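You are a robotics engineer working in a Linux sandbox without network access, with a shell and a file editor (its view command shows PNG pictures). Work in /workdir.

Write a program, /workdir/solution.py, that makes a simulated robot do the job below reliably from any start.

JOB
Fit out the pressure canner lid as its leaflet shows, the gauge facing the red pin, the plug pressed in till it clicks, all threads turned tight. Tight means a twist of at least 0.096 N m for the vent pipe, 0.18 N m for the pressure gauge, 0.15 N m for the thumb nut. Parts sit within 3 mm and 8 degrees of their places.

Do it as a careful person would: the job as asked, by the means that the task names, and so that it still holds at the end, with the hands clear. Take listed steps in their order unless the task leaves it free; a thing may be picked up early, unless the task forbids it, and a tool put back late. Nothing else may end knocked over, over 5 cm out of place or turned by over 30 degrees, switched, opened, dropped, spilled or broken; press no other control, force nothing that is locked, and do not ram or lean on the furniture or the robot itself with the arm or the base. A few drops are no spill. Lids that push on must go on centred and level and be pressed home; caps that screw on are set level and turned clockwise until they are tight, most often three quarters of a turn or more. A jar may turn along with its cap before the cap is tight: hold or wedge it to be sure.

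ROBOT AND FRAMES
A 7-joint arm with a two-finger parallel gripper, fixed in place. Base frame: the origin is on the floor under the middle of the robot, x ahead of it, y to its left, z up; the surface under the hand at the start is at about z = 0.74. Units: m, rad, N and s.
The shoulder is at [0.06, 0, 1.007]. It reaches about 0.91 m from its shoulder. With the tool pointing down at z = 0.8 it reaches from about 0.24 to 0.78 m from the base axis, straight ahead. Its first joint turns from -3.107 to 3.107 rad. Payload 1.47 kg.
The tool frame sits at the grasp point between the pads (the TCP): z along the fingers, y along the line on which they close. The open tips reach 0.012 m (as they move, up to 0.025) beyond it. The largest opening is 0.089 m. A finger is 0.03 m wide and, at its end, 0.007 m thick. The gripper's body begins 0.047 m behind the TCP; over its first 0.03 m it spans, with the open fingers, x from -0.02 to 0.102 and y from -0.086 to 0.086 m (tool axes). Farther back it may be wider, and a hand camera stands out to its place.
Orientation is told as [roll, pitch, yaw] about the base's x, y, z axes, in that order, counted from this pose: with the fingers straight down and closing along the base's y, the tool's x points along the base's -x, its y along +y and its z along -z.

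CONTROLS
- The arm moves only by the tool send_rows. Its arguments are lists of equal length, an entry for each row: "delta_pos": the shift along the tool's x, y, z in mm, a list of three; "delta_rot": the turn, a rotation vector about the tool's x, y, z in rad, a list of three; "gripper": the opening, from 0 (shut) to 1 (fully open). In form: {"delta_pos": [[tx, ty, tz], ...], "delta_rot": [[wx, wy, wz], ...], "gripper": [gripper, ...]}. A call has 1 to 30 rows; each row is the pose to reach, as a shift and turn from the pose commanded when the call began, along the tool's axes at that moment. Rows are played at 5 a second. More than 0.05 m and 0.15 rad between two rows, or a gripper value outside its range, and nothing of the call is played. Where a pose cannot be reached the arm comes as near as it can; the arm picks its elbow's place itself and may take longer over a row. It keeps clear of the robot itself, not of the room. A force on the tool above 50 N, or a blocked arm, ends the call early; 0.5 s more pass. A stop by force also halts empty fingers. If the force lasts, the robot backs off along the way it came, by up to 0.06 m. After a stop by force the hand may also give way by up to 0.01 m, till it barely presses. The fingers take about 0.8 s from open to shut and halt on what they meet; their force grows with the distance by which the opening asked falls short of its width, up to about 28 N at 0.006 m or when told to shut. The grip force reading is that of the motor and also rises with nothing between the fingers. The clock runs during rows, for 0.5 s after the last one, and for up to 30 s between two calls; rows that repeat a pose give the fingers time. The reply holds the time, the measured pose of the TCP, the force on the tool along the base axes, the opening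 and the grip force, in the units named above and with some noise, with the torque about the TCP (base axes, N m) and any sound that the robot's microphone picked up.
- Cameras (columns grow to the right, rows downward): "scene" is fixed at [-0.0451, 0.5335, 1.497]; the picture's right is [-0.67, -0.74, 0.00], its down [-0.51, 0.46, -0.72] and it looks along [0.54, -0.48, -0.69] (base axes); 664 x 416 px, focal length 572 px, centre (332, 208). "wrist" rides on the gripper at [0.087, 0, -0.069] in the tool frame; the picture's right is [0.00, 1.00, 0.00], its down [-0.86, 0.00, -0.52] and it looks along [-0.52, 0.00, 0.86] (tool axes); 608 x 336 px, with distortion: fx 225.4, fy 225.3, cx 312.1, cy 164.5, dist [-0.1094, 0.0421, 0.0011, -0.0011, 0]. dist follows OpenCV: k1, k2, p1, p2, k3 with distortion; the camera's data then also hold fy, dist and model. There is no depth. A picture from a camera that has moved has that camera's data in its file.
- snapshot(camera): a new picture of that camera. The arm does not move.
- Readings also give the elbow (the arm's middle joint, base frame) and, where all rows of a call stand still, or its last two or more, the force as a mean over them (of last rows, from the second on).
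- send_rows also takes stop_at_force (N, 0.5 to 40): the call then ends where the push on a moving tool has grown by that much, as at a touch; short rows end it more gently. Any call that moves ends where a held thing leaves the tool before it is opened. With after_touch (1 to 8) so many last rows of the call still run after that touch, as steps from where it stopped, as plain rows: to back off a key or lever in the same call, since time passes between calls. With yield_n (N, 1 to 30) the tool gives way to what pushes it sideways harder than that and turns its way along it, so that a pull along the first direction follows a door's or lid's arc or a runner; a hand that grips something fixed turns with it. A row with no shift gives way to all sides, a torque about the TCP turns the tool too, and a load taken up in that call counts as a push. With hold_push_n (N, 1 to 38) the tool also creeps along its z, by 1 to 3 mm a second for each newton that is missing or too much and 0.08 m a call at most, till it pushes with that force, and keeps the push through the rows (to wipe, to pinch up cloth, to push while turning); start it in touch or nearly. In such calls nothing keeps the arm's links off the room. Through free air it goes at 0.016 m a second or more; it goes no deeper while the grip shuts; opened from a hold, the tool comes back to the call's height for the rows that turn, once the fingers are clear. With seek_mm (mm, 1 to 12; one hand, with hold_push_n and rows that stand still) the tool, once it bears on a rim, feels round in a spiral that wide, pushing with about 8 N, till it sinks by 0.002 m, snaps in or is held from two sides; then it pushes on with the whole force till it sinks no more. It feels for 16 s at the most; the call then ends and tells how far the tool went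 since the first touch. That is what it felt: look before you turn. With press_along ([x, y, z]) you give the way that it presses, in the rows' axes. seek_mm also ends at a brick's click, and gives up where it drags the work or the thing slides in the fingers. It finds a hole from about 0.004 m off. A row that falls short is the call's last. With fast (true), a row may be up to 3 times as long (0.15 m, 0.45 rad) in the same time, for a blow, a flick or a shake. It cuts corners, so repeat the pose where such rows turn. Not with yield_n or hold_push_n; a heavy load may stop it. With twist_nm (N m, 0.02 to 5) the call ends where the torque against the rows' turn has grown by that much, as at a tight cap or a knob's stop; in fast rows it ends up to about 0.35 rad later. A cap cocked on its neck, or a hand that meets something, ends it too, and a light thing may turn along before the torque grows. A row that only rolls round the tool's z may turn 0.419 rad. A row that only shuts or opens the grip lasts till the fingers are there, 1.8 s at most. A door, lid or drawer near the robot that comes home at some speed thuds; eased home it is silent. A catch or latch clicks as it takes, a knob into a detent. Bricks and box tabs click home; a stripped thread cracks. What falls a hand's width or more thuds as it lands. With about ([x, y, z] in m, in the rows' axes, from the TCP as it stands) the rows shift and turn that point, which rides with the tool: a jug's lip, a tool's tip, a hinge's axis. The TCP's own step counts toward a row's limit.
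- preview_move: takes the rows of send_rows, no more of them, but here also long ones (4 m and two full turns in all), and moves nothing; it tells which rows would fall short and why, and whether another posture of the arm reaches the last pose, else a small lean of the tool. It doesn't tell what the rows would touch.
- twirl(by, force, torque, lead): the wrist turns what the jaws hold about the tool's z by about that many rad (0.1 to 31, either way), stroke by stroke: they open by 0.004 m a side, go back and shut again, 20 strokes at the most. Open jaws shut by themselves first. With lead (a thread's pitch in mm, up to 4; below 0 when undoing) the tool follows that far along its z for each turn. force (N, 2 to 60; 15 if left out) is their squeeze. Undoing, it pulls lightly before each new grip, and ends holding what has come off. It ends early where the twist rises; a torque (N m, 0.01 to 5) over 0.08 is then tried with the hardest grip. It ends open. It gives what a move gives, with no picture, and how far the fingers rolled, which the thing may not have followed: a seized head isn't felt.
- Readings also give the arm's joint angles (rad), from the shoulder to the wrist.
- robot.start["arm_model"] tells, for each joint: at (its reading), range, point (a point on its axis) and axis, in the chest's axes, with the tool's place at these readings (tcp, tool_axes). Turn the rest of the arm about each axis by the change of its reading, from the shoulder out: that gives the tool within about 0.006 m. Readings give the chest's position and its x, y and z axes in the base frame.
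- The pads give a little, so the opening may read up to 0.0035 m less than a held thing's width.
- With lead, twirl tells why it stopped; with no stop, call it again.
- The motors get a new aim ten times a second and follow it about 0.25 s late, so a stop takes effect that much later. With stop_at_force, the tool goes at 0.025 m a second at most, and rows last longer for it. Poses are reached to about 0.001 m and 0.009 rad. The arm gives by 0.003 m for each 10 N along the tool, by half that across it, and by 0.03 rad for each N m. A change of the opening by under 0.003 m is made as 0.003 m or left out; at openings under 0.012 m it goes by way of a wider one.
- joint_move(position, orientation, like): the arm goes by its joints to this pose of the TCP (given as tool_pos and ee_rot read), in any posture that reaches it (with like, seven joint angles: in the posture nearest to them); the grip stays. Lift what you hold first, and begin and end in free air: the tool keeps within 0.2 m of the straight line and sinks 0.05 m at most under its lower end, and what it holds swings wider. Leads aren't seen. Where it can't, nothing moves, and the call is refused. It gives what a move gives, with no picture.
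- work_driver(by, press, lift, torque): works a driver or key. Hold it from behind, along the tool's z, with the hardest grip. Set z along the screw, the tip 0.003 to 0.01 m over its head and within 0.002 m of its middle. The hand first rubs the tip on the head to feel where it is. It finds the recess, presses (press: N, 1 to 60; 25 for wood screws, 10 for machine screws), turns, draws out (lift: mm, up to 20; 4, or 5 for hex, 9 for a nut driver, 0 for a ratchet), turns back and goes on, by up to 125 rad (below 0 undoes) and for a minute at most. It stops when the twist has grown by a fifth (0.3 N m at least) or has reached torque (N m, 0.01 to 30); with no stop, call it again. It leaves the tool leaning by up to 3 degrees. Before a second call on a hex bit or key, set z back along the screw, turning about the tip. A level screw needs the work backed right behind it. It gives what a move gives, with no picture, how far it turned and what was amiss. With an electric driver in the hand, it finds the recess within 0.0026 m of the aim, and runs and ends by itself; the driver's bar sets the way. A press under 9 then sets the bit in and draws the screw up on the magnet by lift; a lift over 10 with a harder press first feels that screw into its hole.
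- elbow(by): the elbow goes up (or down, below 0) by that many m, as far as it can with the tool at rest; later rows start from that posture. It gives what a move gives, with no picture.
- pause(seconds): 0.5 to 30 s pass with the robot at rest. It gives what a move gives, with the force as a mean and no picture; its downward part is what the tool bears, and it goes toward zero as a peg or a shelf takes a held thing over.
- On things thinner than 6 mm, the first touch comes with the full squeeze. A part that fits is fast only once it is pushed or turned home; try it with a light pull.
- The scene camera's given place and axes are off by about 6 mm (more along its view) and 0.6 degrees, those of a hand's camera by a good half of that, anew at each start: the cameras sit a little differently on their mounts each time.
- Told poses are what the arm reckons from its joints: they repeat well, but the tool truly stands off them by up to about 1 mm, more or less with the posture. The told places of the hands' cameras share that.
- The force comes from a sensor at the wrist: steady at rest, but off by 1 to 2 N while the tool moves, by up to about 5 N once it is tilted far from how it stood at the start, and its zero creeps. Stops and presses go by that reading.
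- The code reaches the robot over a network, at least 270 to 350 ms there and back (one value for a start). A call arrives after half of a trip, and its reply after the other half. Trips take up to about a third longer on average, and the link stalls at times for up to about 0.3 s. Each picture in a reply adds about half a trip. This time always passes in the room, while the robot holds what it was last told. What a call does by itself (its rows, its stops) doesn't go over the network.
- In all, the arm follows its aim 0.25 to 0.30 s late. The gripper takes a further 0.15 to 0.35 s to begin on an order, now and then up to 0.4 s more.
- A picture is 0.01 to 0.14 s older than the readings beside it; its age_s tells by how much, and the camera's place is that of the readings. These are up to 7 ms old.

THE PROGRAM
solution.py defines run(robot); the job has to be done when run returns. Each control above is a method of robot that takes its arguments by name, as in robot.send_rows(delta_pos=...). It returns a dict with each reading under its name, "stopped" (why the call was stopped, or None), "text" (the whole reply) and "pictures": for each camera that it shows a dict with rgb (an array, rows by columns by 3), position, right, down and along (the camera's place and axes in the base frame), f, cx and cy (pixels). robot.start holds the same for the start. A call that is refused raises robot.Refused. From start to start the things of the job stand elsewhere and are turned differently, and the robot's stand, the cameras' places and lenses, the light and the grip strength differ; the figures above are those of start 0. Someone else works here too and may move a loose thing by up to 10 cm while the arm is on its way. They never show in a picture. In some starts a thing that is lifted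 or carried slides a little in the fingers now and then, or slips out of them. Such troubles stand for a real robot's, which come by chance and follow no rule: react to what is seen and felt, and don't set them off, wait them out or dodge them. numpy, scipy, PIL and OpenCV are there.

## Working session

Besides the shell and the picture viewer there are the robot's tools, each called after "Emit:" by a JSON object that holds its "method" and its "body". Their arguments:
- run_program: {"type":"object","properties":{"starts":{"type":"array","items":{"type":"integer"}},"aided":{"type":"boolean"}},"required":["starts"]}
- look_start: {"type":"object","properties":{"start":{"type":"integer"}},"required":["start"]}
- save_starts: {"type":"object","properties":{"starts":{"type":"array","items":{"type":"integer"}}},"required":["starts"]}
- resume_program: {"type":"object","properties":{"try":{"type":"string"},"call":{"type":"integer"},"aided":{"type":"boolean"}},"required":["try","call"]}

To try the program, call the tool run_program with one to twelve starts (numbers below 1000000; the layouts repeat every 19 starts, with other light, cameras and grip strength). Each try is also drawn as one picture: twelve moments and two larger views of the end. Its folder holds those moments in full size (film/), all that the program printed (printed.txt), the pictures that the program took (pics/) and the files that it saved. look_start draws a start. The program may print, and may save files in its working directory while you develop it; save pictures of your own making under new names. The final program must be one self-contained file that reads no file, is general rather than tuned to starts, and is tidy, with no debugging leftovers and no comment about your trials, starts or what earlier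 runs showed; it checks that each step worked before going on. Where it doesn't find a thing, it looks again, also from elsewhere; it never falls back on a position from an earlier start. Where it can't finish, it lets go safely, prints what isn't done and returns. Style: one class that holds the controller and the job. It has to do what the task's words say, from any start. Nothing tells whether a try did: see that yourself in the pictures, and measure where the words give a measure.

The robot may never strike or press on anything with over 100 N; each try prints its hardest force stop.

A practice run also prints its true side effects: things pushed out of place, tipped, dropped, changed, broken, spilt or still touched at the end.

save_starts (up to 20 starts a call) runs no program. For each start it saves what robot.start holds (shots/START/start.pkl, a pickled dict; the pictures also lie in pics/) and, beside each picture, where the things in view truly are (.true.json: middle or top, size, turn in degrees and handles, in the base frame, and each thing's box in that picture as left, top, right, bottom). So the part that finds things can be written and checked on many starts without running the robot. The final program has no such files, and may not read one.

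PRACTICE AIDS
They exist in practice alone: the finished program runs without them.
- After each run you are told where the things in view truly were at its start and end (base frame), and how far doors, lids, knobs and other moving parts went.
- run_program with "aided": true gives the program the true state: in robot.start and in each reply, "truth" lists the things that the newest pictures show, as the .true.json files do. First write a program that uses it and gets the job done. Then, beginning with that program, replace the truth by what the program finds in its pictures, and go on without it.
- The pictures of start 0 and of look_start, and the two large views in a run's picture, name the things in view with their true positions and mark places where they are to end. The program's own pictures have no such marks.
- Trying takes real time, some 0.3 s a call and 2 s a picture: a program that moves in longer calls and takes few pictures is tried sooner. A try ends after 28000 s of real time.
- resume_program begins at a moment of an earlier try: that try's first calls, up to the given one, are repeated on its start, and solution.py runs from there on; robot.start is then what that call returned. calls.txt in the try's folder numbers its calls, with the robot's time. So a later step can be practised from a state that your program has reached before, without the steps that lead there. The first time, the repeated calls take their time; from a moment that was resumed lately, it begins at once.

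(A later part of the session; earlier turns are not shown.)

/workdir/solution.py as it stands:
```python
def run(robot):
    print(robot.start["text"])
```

```bash
cd /workdir && for d in runs/054_start17* runs/055_start177; do echo $d; awk '{d=$2-p; p=$2; a[NR]=sprintf("%s %s %.1f;", $1, substr($4,1,2), d); if ($4=="twirl") {if(!last || NR-last<5) last=NR}} END{for(i=last+24;i<last+50;i++) printf "%s ", a[i]; print ""}' $d/calls.txt; done; grep -n "^PUSHES\|^GIVE" src/*.py
```

```text
runs/054_start173
169 se 2.0; 170 se 1.7; 171 se 1.6; 172 jo 1.5; 173 se 1.4; 174 sn 0.3; 175 se 1.5; 176 se 2.5; 177 se 2.3; 178 se 2.5; 179 se 1.9; 180 se 2.6; 181 se 2.8; 182 se 2.7; 183 se 2.6; 184 se 2.2; 185 se 1.6; 186 jo 1.3; 187 se 1.2; 188 se 2.2; 189 sn 0.4; 190 jo 3.6; 191 se 1.2; 192 sn 0.4; 193 jo 2.5; 194 se 1.2; 
runs/054_start174
148 se 2.0; 149 se 1.7; 150 jo 1.7; 151 se 1.3; 152 sn 0.3; 153 se 1.6; 154 se 2.5; 155 se 2.1; 156 se 2.7; 157 se 2.7; 158 se 2.6; 159 se 2.7; 160 se 2.6; 161 se 1.9; 162 se 1.8; 163 jo 1.4; 164 se 1.2; 165 se 2.3; 166 sn 0.3; 167 jo 3.7; 168 se 1.3; 169 sn 0.3; 170 jo 2.6; 171 se 1.3; 172 sn 0.3; 173 jo 3.7; 
runs/054_start175
161 se 1.9; 162 se 1.7; 163 se 1.9; 164 jo 1.9; 165 se 1.5; 166 sn 0.4; 167 se 1.7; 168 se 2.5; 169 se 2.6; 170 se 2.6; 171 se 2.5; 172 se 2.6; 173 se 2.1; 174 se 2.7; 175 se 2.7; 176 se 2.7; 177 se 1.9; 178 se 1.8; 179 jo 1.3; 180 se 1.3; 181 se 2.4; 182 sn 0.5; 183 jo 3.8; 184 se 1.4; 185 sn 0.4; 186 se 3.2; 
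runs/054_start176
177 se 3.3; 178 se 2.0; 179 se 1.9; 180 se 1.7; 181 se 1.3; 182 jo 3.3; 183 se 1.7; 184 se 3.9; 185 se 2.0; 186 se 1.9; 187 se 1.7; 188 jo 1.9; 189 se 1.3; 190 se 2.5; 191 sn 0.4; 192 jo 3.8; 193 se 1.3; 194 sn 0.3; 195 jo 6.2; 196 se 1.3; 197 sn 0.4; 198 se 6.8; 199 jo 1.9; 200 se 1.4; 201 sn 0.3; 202 se 3.4; 
runs/054_start177
170 se 3.3; 171 se 2.1; 172 se 2.1; 173 se 1.7; 174 se 1.8; 175 jo 1.7; 176 se 1.5; 177 sn 0.3; 178 se 1.7; 179 se 2.5; 180 se 2.5; 181 se 2.4; 182 se 2.5; 183 se 2.3; 184 se 1.9; 185 se 2.7; 186 se 2.7; 187 se 2.7; 188 se 2.7; 189 se 1.9; 190 se 1.7; 191 jo 1.4; 192 se 1.3; 193 se 2.3; 194 sn 0.3; 195 jo 3.8; 
runs/054_start178
175 se 2.1; 176 se 1.7; 177 se 1.8; 178 jo 2.5; 179 se 2.2; 180 sn 0.4; 181 se 1.6; 182 se 2.5; 183 se 2.5; 184 se 2.1; 185 se 2.7; 186 se 2.7; 187 se 2.7; 188 se 2.6; 189 se 2.7; 190 se 2.3; 191 se 1.7; 192 jo 1.1; 193 se 1.3; 194 se 2.2; 195 sn 0.4; 196 jo 3.7; 197 se 1.3; 198 sn 0.3; 199 se 2.0; 200 jo 1.6; 
runs/055_start177
145 sn 0.3; 146 se 3.3; 147 se 2.1; 148 se 2.1; 149 se 1.7; 150 se 1.8; 151 jo 2.5; 152 se 1.5; 153 sn 0.3; 154 se 2.4; 155 se 2.5; 156 se 2.3; 157 se 1.9; 158 se 2.7; 159 se 2.7; 160 se 2.7; 161 se 2.7; 162 se 1.9; 163 se 1.7; 164 jo 1.4; 165 se 1.3; 166 se 2.5; 167 sn 0.3; 168 jo 3.7; 169 se 1.3; 170 sn 0.3; 
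src/b_arm.py:6:GIVE = 0.15 * MM
src/c3_grasps.py:108:PUSHES = (10, 18, 25, 30, 34, 38, 38)
```

Emit:
{"method": "resume_program", "body": {"try": "054_start177", "call": 186}}

```text
start 177: the program ran to its end; ended at 370 s after 0 calls; force stops 0; side effects: cl plug is still touched; picture: runs/062_start177/film.png
truly, at the start (base frame, m): lid handle middle [0.597, 0.345, 0.756], turned -10.0 degrees; lock pin middle [0.313, -0.039, 0.751], turned -79.0 degrees; regulator weight middle [0.472, 0.261, 0.76], turned 3.0 degrees; weight ring middle [0.534, 0.253, 0.744], turned -172.0 degrees; weight ring middle [0.486, 0.333, 0.744], turned -85.0 degrees; gauge washer middle [0.373, 0.273, 0.756], turned -62.0 degrees; thumb nut middle [0.336, 0.345, 0.746], turned 48.0 degrees; safety plug middle [0.604, -0.128, 0.749], turned -32.0 degrees; vent pipe middle [0.487, -0.081, 0.75], turned -103.0 degrees; pressure gauge middle [0.311, -0.115, 0.76], turned -133.0 degrees; pressure canner lid middle [0.485, 0.06, 0.776], turned -90.0 degrees; fittings board middle [0.449, -0.131, 0.753], turned -83.0 degrees; canner lid leaflet middle [0.724, 0.06, 0.883], turned -90.0 degrees
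truly, at the end (base frame, m): lid handle middle [0.486, 0.06, 0.79], turned -90.0 degrees; lock pin middle [0.313, -0.039, 0.751], turned -79.0 degrees; regulator weight middle [0.472, 0.261, 0.76], turned 3.0 degrees; weight ring middle [0.534, 0.253, 0.744], turned -172.0 degrees; weight ring middle [0.486, 0.333, 0.744], turned -85.0 degrees; gauge washer middle [0.373, 0.273, 0.756], turned -62.0 degrees; thumb nut middle [0.335, 0.344, 0.746], turned 50.0 degrees; safety plug middle [0.447, 0.126, 0.787], turned -2.0 degrees; pressure gauge middle [0.311, -0.115, 0.76], turned -133.0 degrees; pressure canner lid middle [0.485, 0.06, 0.776], turned -90.0 degrees; washer rest middle [0.373, 0.273, 0.747], turned -62.0 degrees; fittings board middle [0.449, -0.131, 0.753], turned -83.0 degrees; canner lid leaflet middle [0.724, 0.06, 0.883], turned -90.0 degrees; long rail middle [0.38, 0.39, 0.762], turned -90.0 degrees; short rail middle [0.517, 0.39, 0.762], turned -90.0 degrees; short rail middle [0.608, 0.39, 0.762], turned -90.0 degrees
time: 369.8
tool_pos: [0.4474, 0.1264, 0.8124]
ee_rot: [0.003, 0.0, 0.787]
wrist_force: [-6.0, -1.7, 17.6]
mean force: [-5.88, -1.67, 17.35]
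moment: [-0.04, 0.14, 0.0]
grip_width: 0.02
gripper_force: 27.8
joint angles: [0.133, 0.072, 0.182, 2.463, -0.017, 0.609, 2.681]
elbow: [0.1298, 0.0189, 1.296]
joints allow a turn about the tool's z of: [0.349, -5.76]
chest position: [-0.0003, -0.0001, 1.0071]
chest axes: [[1.0, 0.0, 0.0004], [0.0, 1.0, 0.0001], [-0.0004, -0.0001, 1.0]]
heard: snap
```

```bash
cd /workdir && cp tmp/final_054.py solution.py && cmp solution.py runs/054_start177/solution.py && echo same
```

```text
same
```

Emit:
{"method": "run_program", "body": {"starts": [179,180,181,182,183,184]}}

```text
start 179: the program ran to its end; ended at 1440 s after 553 calls; force stops 0; side effects: none; picture: runs/063_start179/film.png
truly, at the start (base frame, m): lid handle middle [0.319, 0.591, 0.756], turned -63.0 degrees; lock pin middle [0.624, 0.347, 0.751], turned -172.0 degrees; regulator weight middle [0.149, 0.438, 0.76], turned 87.0 degrees; weight ring middle [0.222, 0.531, 0.744], turned 138.0 degrees; weight ring middle [0.408, 0.596, 0.744], turned -171.0 degrees; gauge washer middle [0.228, 0.414, 0.756], turned -46.0 degrees; thumb nut middle [0.302, 0.53, 0.746], turned 166.0 degrees; safety plug middle [0.368, 0.199, 0.749], turned 0.0 degrees; vent pipe middle [0.553, 0.13, 0.75], turned 112.0 degrees; pressure gauge middle [0.539, 0.194, 0.768], turned -20.0 degrees; washer rest middle [0.228, 0.414, 0.747], turned -46.0 degrees; long rail middle [0.134, 0.544, 0.762], turned -45.0 degrees; long rail middle [0.102, 0.576, 0.762], turned -45.0 degrees; pressure canner lid middle [0.442, 0.385, 0.776], turned -45.0 degrees; short rail middle [0.231, 0.641, 0.762], turned -45.0 degrees
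truly, at the end (base frame, m): lid handle middle [0.439, 0.383, 0.79], turned -46.0 degrees; lock pin middle [0.389, 0.334, 0.786], turned 160.0 degrees; regulator weight middle [0.457, 0.309, 0.82], turned 52.0 degrees; weight ring middle [0.457, 0.309, 0.82], turned 92.0 degrees; weight ring middle [0.456, 0.308, 0.811], turned 56.0 degrees; thumb nut middle [0.438, 0.383, 0.812], turned -51.0 degrees; safety plug middle [0.365, 0.403, 0.787], turned -2.0 degrees; vent pipe middle [0.457, 0.309, 0.801], turned -136.0 degrees; pressure gauge middle [0.486, 0.429, 0.823], turned -46.0 degrees; canner lid leaflet middle [0.611, 0.554, 0.883], turned -45.0 degrees; pressure canner lid middle [0.438, 0.383, 0.776], turned -46.0 degrees; fittings board middle [0.613, 0.238, 0.753], turned -48.0 degrees; washer rest middle [0.228, 0.414, 0.747], turned -46.0 degrees; short rail middle [0.231, 0.641, 0.762], turned -45.0 degrees; short rail middle [0.295, 0.706, 0.762], turned -45.0 degrees; long rail middle [0.134, 0.544, 0.762], turned -45.0 degrees

start 180: the program ran to its end; ended at 1402 s after 534 calls; force stops 0; side effects: none; picture: runs/063_start180/film.png
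truly, at the start (base frame, m): lid handle middle [0.201, 0.697, 0.756], turned -145.0 degrees; lock pin middle [0.39, 0.25, 0.751], turned -153.0 degrees; regulator weight middle [0.274, 0.771, 0.76], turned 151.0 degrees; weight ring middle [0.214, 0.632, 0.744], turned -37.0 degrees; weight ring middle [0.277, 0.652, 0.744], turned -54.0 degrees; gauge washer middle [0.08, 0.447, 0.756], turned -52.0 degrees; thumb nut middle [0.116, 0.607, 0.746], turned -47.0 degrees; safety plug middle [0.287, 0.209, 0.749], turned 33.0 degrees; vent pipe middle [0.255, 0.273, 0.75], turned 138.0 degrees; pressure gauge middle [0.438, 0.233, 0.768], turned 105.0 degrees; pressure canner lid middle [0.336, 0.421, 0.776], turned -45.0 degrees; washer rest middle [0.08, 0.447, 0.747], turned -52.0 degrees; fittings board middle [0.505, 0.282, 0.753], turned -44.0 degrees; long rail middle [0.028, 0.58, 0.762], turned -45.0 degrees; canner lid leaflet middle [0.504, 0.59, 0.883], turned -45.0 degrees; short rail middle [0.125, 0.677, 0.762], turned -45.0 degrees
truly, at the end (base frame, m): lid handle middle [0.332, 0.416, 0.79], turned 135.0 degrees; lock pin middle [0.282, 0.367, 0.786], turned -121.0 degrees; regulator weight middle [0.351, 0.342, 0.82], turned 76.0 degrees; weight ring middle [0.351, 0.343, 0.82], turned -82.0 degrees; weight ring middle [0.351, 0.342, 0.811], turned -131.0 degrees; thumb nut middle [0.332, 0.417, 0.812], turned 125.0 degrees; safety plug middle [0.259, 0.437, 0.787], turned 32.0 degrees; vent pipe middle [0.351, 0.343, 0.801], turned -135.0 degrees; pressure gauge middle [0.379, 0.463, 0.823], turned -46.0 degrees; canner lid leaflet middle [0.504, 0.59, 0.883], turned -45.0 degrees; pressure canner lid middle [0.332, 0.417, 0.776], turned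 -46.0 degrees; fittings board middle [0.505, 0.282, 0.753], turned -44.0 degrees; washer rest middle [0.08, 0.447, 0.747], turned -52.0 degrees; short rail middle [0.125, 0.677, 0.762], turned -45.0 degrees; short rail middle [0.189, 0.741, 0.762], turned -45.0 degrees; long rail middle [0.028, 0.58, 0.762], turned -45.0 degrees

start 181: the program ran to its end; ended at 1551 s after 605 calls; force stops 0; side effects: none; picture: runs/063_start181/film.png
truly, at the start (base frame, m): lid handle middle [0.278, 0.511, 0.756], turned -141.0 degrees; lock pin middle [0.666, 0.184, 0.751], turned -167.0 degrees; regulator weight middle [0.192, 0.462, 0.76], turned -61.0 degrees; weight ring middle [0.349, 0.502, 0.744], turned 127.0 degrees; weight ring middle [0.39, 0.632, 0.744], turned 179.0 degrees; gauge washer middle [0.203, 0.361, 0.756], turned -15.0 degrees; thumb nut middle [0.35, 0.574, 0.746], turned -149.0 degrees; safety plug middle [0.599, 0.124, 0.749], turned 87.0 degrees; vent pipe middle [0.702, 0.212, 0.75], turned 160.0 degrees; pressure gauge middle [0.494, 0.051, 0.75], turned 79.0 degrees; pressure canner lid middle [0.442, 0.315, 0.776], turned -45.0 degrees; canner lid leaflet middle [0.611, 0.483, 0.883], turned -45.0 degrees; washer rest middle [0.203, 0.361, 0.747], turned -15.0 degrees; short rail middle [0.231, 0.571, 0.762], turned -45.0 degrees; fittings board middle [0.576, 0.175, 0.753], turned -44.0 degrees; long rail middle [0.134, 0.474, 0.762], turned -45.0 degrees
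truly, at the end (base frame, m): lid handle middle [0.444, 0.311, 0.79], turned 136.0 degrees; lock pin middle [0.393, 0.262, 0.786], turned -139.0 degrees; regulator weight middle [0.463, 0.238, 0.82], turned -105.0 degrees; weight ring middle [0.464, 0.237, 0.82], turned 126.0 degrees; weight ring middle [0.464, 0.238, 0.811], turned 164.0 degrees; thumb nut middle [0.444, 0.311, 0.812], turned 21.0 degrees; safety plug middle [0.371, 0.332, 0.787], turned 117.0 degrees; vent pipe middle [0.463, 0.237, 0.801], turned -135.0 degrees; pressure gauge middle [0.491, 0.357, 0.823], turned -45.0 degrees; canner lid leaflet middle [0.611, 0.483, 0.883], turned -45.0 degrees; pressure canner lid middle [0.444, 0.311, 0.776], turned -46.0 degrees; fittings board middle [0.576, 0.175, 0.753], turned -44.0 degrees; washer rest middle [0.203, 0.361, 0.747], turned -15.0 degrees; short rail middle [0.231, 0.571, 0.762], turned -45.0 degrees; short rail middle [0.296, 0.635, 0.762], turned -45.0 degrees; long rail middle [0.134, 0.474, 0.762], turned -45.0 degrees

start 182: the program ran to its end; ended at 1393 s after 509 calls; force stops 0; side effects: none; picture: runs/063_start182/film.png
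truly, at the start (base frame, m): lid handle middle [0.352, 0.591, 0.756], turned 147.0 degrees; lock pin middle [0.429, 0.133, 0.751], turned -45.0 degrees; regulator weight middle [0.314, 0.55, 0.76], turned -17.0 degrees; weight ring middle [0.337, 0.236, 0.744], turned 71.0 degrees; weight ring middle [0.395, 0.726, 0.744], turned 77.0 degrees; gauge washer middle [0.197, 0.376, 0.756], turned -45.0 degrees; thumb nut middle [0.168, 0.486, 0.746], turned -143.0 degrees; safety plug middle [0.594, 0.166, 0.749], turned -109.0 degrees; vent pipe middle [0.498, 0.226, 0.75], turned 159.0 degrees; pressure gauge middle [0.654, 0.315, 0.792], turned -45.0 degrees; pressure canner lid middle [0.442, 0.385, 0.776], turned -45.0 degrees; washer rest middle [0.197, 0.376, 0.747], turned -45.0 degrees; canner lid leaflet middle [0.617, 0.54, 0.883], turned -46.0 degrees; long rail middle [0.134, 0.544, 0.762], turned -45.0 degrees; short rail middle [0.231, 0.641, 0.762], turned -45.0 degrees; long rail middle [0.102, 0.576, 0.762], turned -45.0 degrees
truly, at the end (base frame, m): lid handle middle [0.442, 0.385, 0.79], turned 137.0 degrees; lock pin middle [0.393, 0.335, 0.786], turned -1.0 degrees; regulator weight middle [0.463, 0.312, 0.82], turned -63.0 degrees; weight ring middle [0.463, 0.311, 0.82], turned 103.0 degrees; weight ring middle [0.463, 0.312, 0.811], turned 33.0 degrees; thumb nut middle [0.443, 0.385, 0.812], turned -43.0 degrees; safety plug middle [0.369, 0.405, 0.787], turned -52.0 degrees; vent pipe middle [0.463, 0.312, 0.801], turned -117.0 degrees; pressure gauge middle [0.489, 0.432, 0.823], turned -44.0 degrees; canner lid leaflet middle [0.617, 0.54, 0.883], turned -46.0 degrees; pressure canner lid middle [0.443, 0.385, 0.776], turned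 -45.0 degrees; fittings board middle [0.597, 0.258, 0.753], turned -45.0 degrees; washer rest middle [0.197, 0.376, 0.747], turned -45.0 degrees; short rail middle [0.231, 0.641, 0.762], turned -45.0 degrees; short rail middle [0.295, 0.706, 0.762], turned -45.0 degrees; long rail middle [0.134, 0.544, 0.762], turned -45.0 degrees

start 183: the program ran to its end; ended at 1464 s after 557 calls; force stops 0; side effects: none; picture: runs/063_start183/film.png
truly, at the start (base frame, m): lid handle middle [0.145, 0.517, 0.756], turned 123.0 degrees; lock pin middle [0.377, 0.29, 0.751], turned 177.0 degrees; regulator weight middle [0.284, 0.313, 0.76], turned 89.0 degrees; weight ring middle [0.146, 0.605, 0.744], turned 21.0 degrees; weight ring middle [0.079, 0.727, 0.744], turned 42.0 degrees; gauge washer middle [0.145, 0.416, 0.756], turned 34.0 degrees; thumb nut middle [0.222, 0.314, 0.746], turned -18.0 degrees; safety plug middle [0.59, 0.496, 0.749], turned 164.0 degrees; vent pipe middle [0.582, 0.445, 0.755], turned -122.0 degrees; pressure gauge middle [0.513, 0.556, 0.768], turned 160.0 degrees; pressure canner lid middle [0.34, 0.485, 0.776], turned 0.0 degrees; washer rest middle [0.145, 0.416, 0.747], turned 34.0 degrees; fittings board middle [0.54, 0.505, 0.753], turned 0.0 degrees; long rail middle [0.01, 0.38, 0.762], turned 0.0 degrees; canner lid leaflet middle [0.34, 0.724, 0.883], turned 0.0 degrees
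truly, at the end (base frame, m): lid handle middle [0.337, 0.482, 0.79], turned -180.0 degrees; lock pin middle [0.338, 0.412, 0.786], turned -165.0 degrees; regulator weight middle [0.403, 0.444, 0.82], turned 59.0 degrees; weight ring middle [0.402, 0.443, 0.811], turned -9.0 degrees; weight ring middle [0.402, 0.445, 0.82], turned -17.0 degrees; gauge washer middle [0.337, 0.548, 0.787], turned 80.0 degrees; thumb nut middle [0.337, 0.482, 0.812], turned 126.0 degrees; safety plug middle [0.271, 0.443, 0.787], turned -179.0 degrees; vent pipe middle [0.403, 0.444, 0.801], turned 157.0 degrees; pressure gauge middle [0.337, 0.548, 0.823], turned 1.0 degrees; canner lid leaflet middle [0.34, 0.724, 0.883], turned 0.0 degrees; pressure canner lid middle [0.337, 0.482, 0.776], turned 0.0 degrees; fittings board middle [0.54, 0.505, 0.753], turned 0.0 degrees; washer rest middle [0.145, 0.416, 0.747], turned 34.0 degrees; short rail middle [0.01, 0.517, 0.762], turned 0.0 degrees; short rail middle [0.01, 0.608, 0.762], turned 0.0 degrees

start 184: the program ran to its end; ended at 1531 s after 611 calls; force stops 0; side effects: none; picture: runs/063_start184/film.png
truly, at the start (base frame, m): lid handle middle [0.213, 0.771, 0.756], turned -140.0 degrees; lock pin middle [0.311, 0.178, 0.751], turned -149.0 degrees; regulator weight middle [0.114, 0.391, 0.76], turned 42.0 degrees; weight ring middle [0.211, 0.646, 0.744], turned -26.0 degrees; weight ring middle [0.098, 0.649, 0.744], turned -82.0 degrees; gauge washer middle [0.097, 0.545, 0.756], turned -50.0 degrees; thumb nut middle [0.169, 0.61, 0.746], turned -51.0 degrees; safety plug middle [0.348, 0.209, 0.749], turned 75.0 degrees; vent pipe middle [0.548, 0.346, 0.75], turned 15.0 degrees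; pressure gauge middle [0.477, 0.348, 0.768], turned 76.0 degrees; pressure canner lid middle [0.3, 0.456, 0.776], turned -45.0 degrees; washer rest middle [0.097, 0.545, 0.747], turned -50.0 degrees; fittings board middle [0.456, 0.329, 0.753], turned -45.0 degrees; canner lid leaflet middle [0.47, 0.611, 0.883], turned -46.0 degrees; long rail middle [-0.007, 0.615, 0.762], turned -45.0 degrees
truly, at the end (base frame, m): lid handle middle [0.298, 0.454, 0.79], turned 135.0 degrees; lock pin middle [0.248, 0.406, 0.786], turned -135.0 degrees; regulator weight middle [0.317, 0.381, 0.82], turned -14.0 degrees; weight ring middle [0.317, 0.381, 0.82], turned -27.0 degrees; weight ring middle [0.316, 0.381, 0.811], turned -162.0 degrees; gauge washer middle [0.345, 0.501, 0.787], turned -111.0 degrees; thumb nut middle [0.298, 0.454, 0.812], turned 92.0 degrees; safety plug middle [0.224, 0.474, 0.787], turned 88.0 degrees; vent pipe middle [0.317, 0.381, 0.801], turned -17.0 degrees; pressure gauge middle [0.345, 0.501, 0.823], turned -44.0 degrees; canner lid leaflet middle [0.47, 0.611, 0.883], turned -46.0 degrees; pressure canner lid middle [0.298, 0.454, 0.776], turned -45.0 degrees; fittings board middle [0.456, 0.329, 0.753], turned -45.0 degrees; washer rest middle [0.097, 0.545, 0.747], turned -50.0 degrees; short rail middle [0.09, 0.712, 0.762], turned -45.0 degrees; short rail middle [0.154, 0.776, 0.762], turned -45.0 degrees
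Trying again: the way is blocked.
Trying again: the way is blocked.
```

```bash
cd /workdir && cmp solution.py tmp/final_054.py && python3 - <<'EOF'
from PIL import Image, ImageDraw
import glob
runs=sorted(glob.glob('runs/054_start*')+glob.glob('runs/063_start*'))
for part,rs in enumerate((runs[:6],runs[6:])):
    W=Image.new('RGB',(608*3,336*4))
    for i,r in enumerate(rs):
        pics=sorted(glob.glob(r+'/pics/*_wrist.png'),key=lambda p:int(p.split('/')[-1].split('_')[0]))
        for j,p in enumerate((pics[-3],pics[-2])):
            im=Image.open(p).convert('RGB'); ImageDraw.Draw(im).text((5,5),r[-3:],fill=(255,255,0))
            W.paste(im,(608*(i%3),336*((i//3)*2+j)))
    W.save(f'tmp/end{part}.png')
EOF
```

```text
(no output)
```

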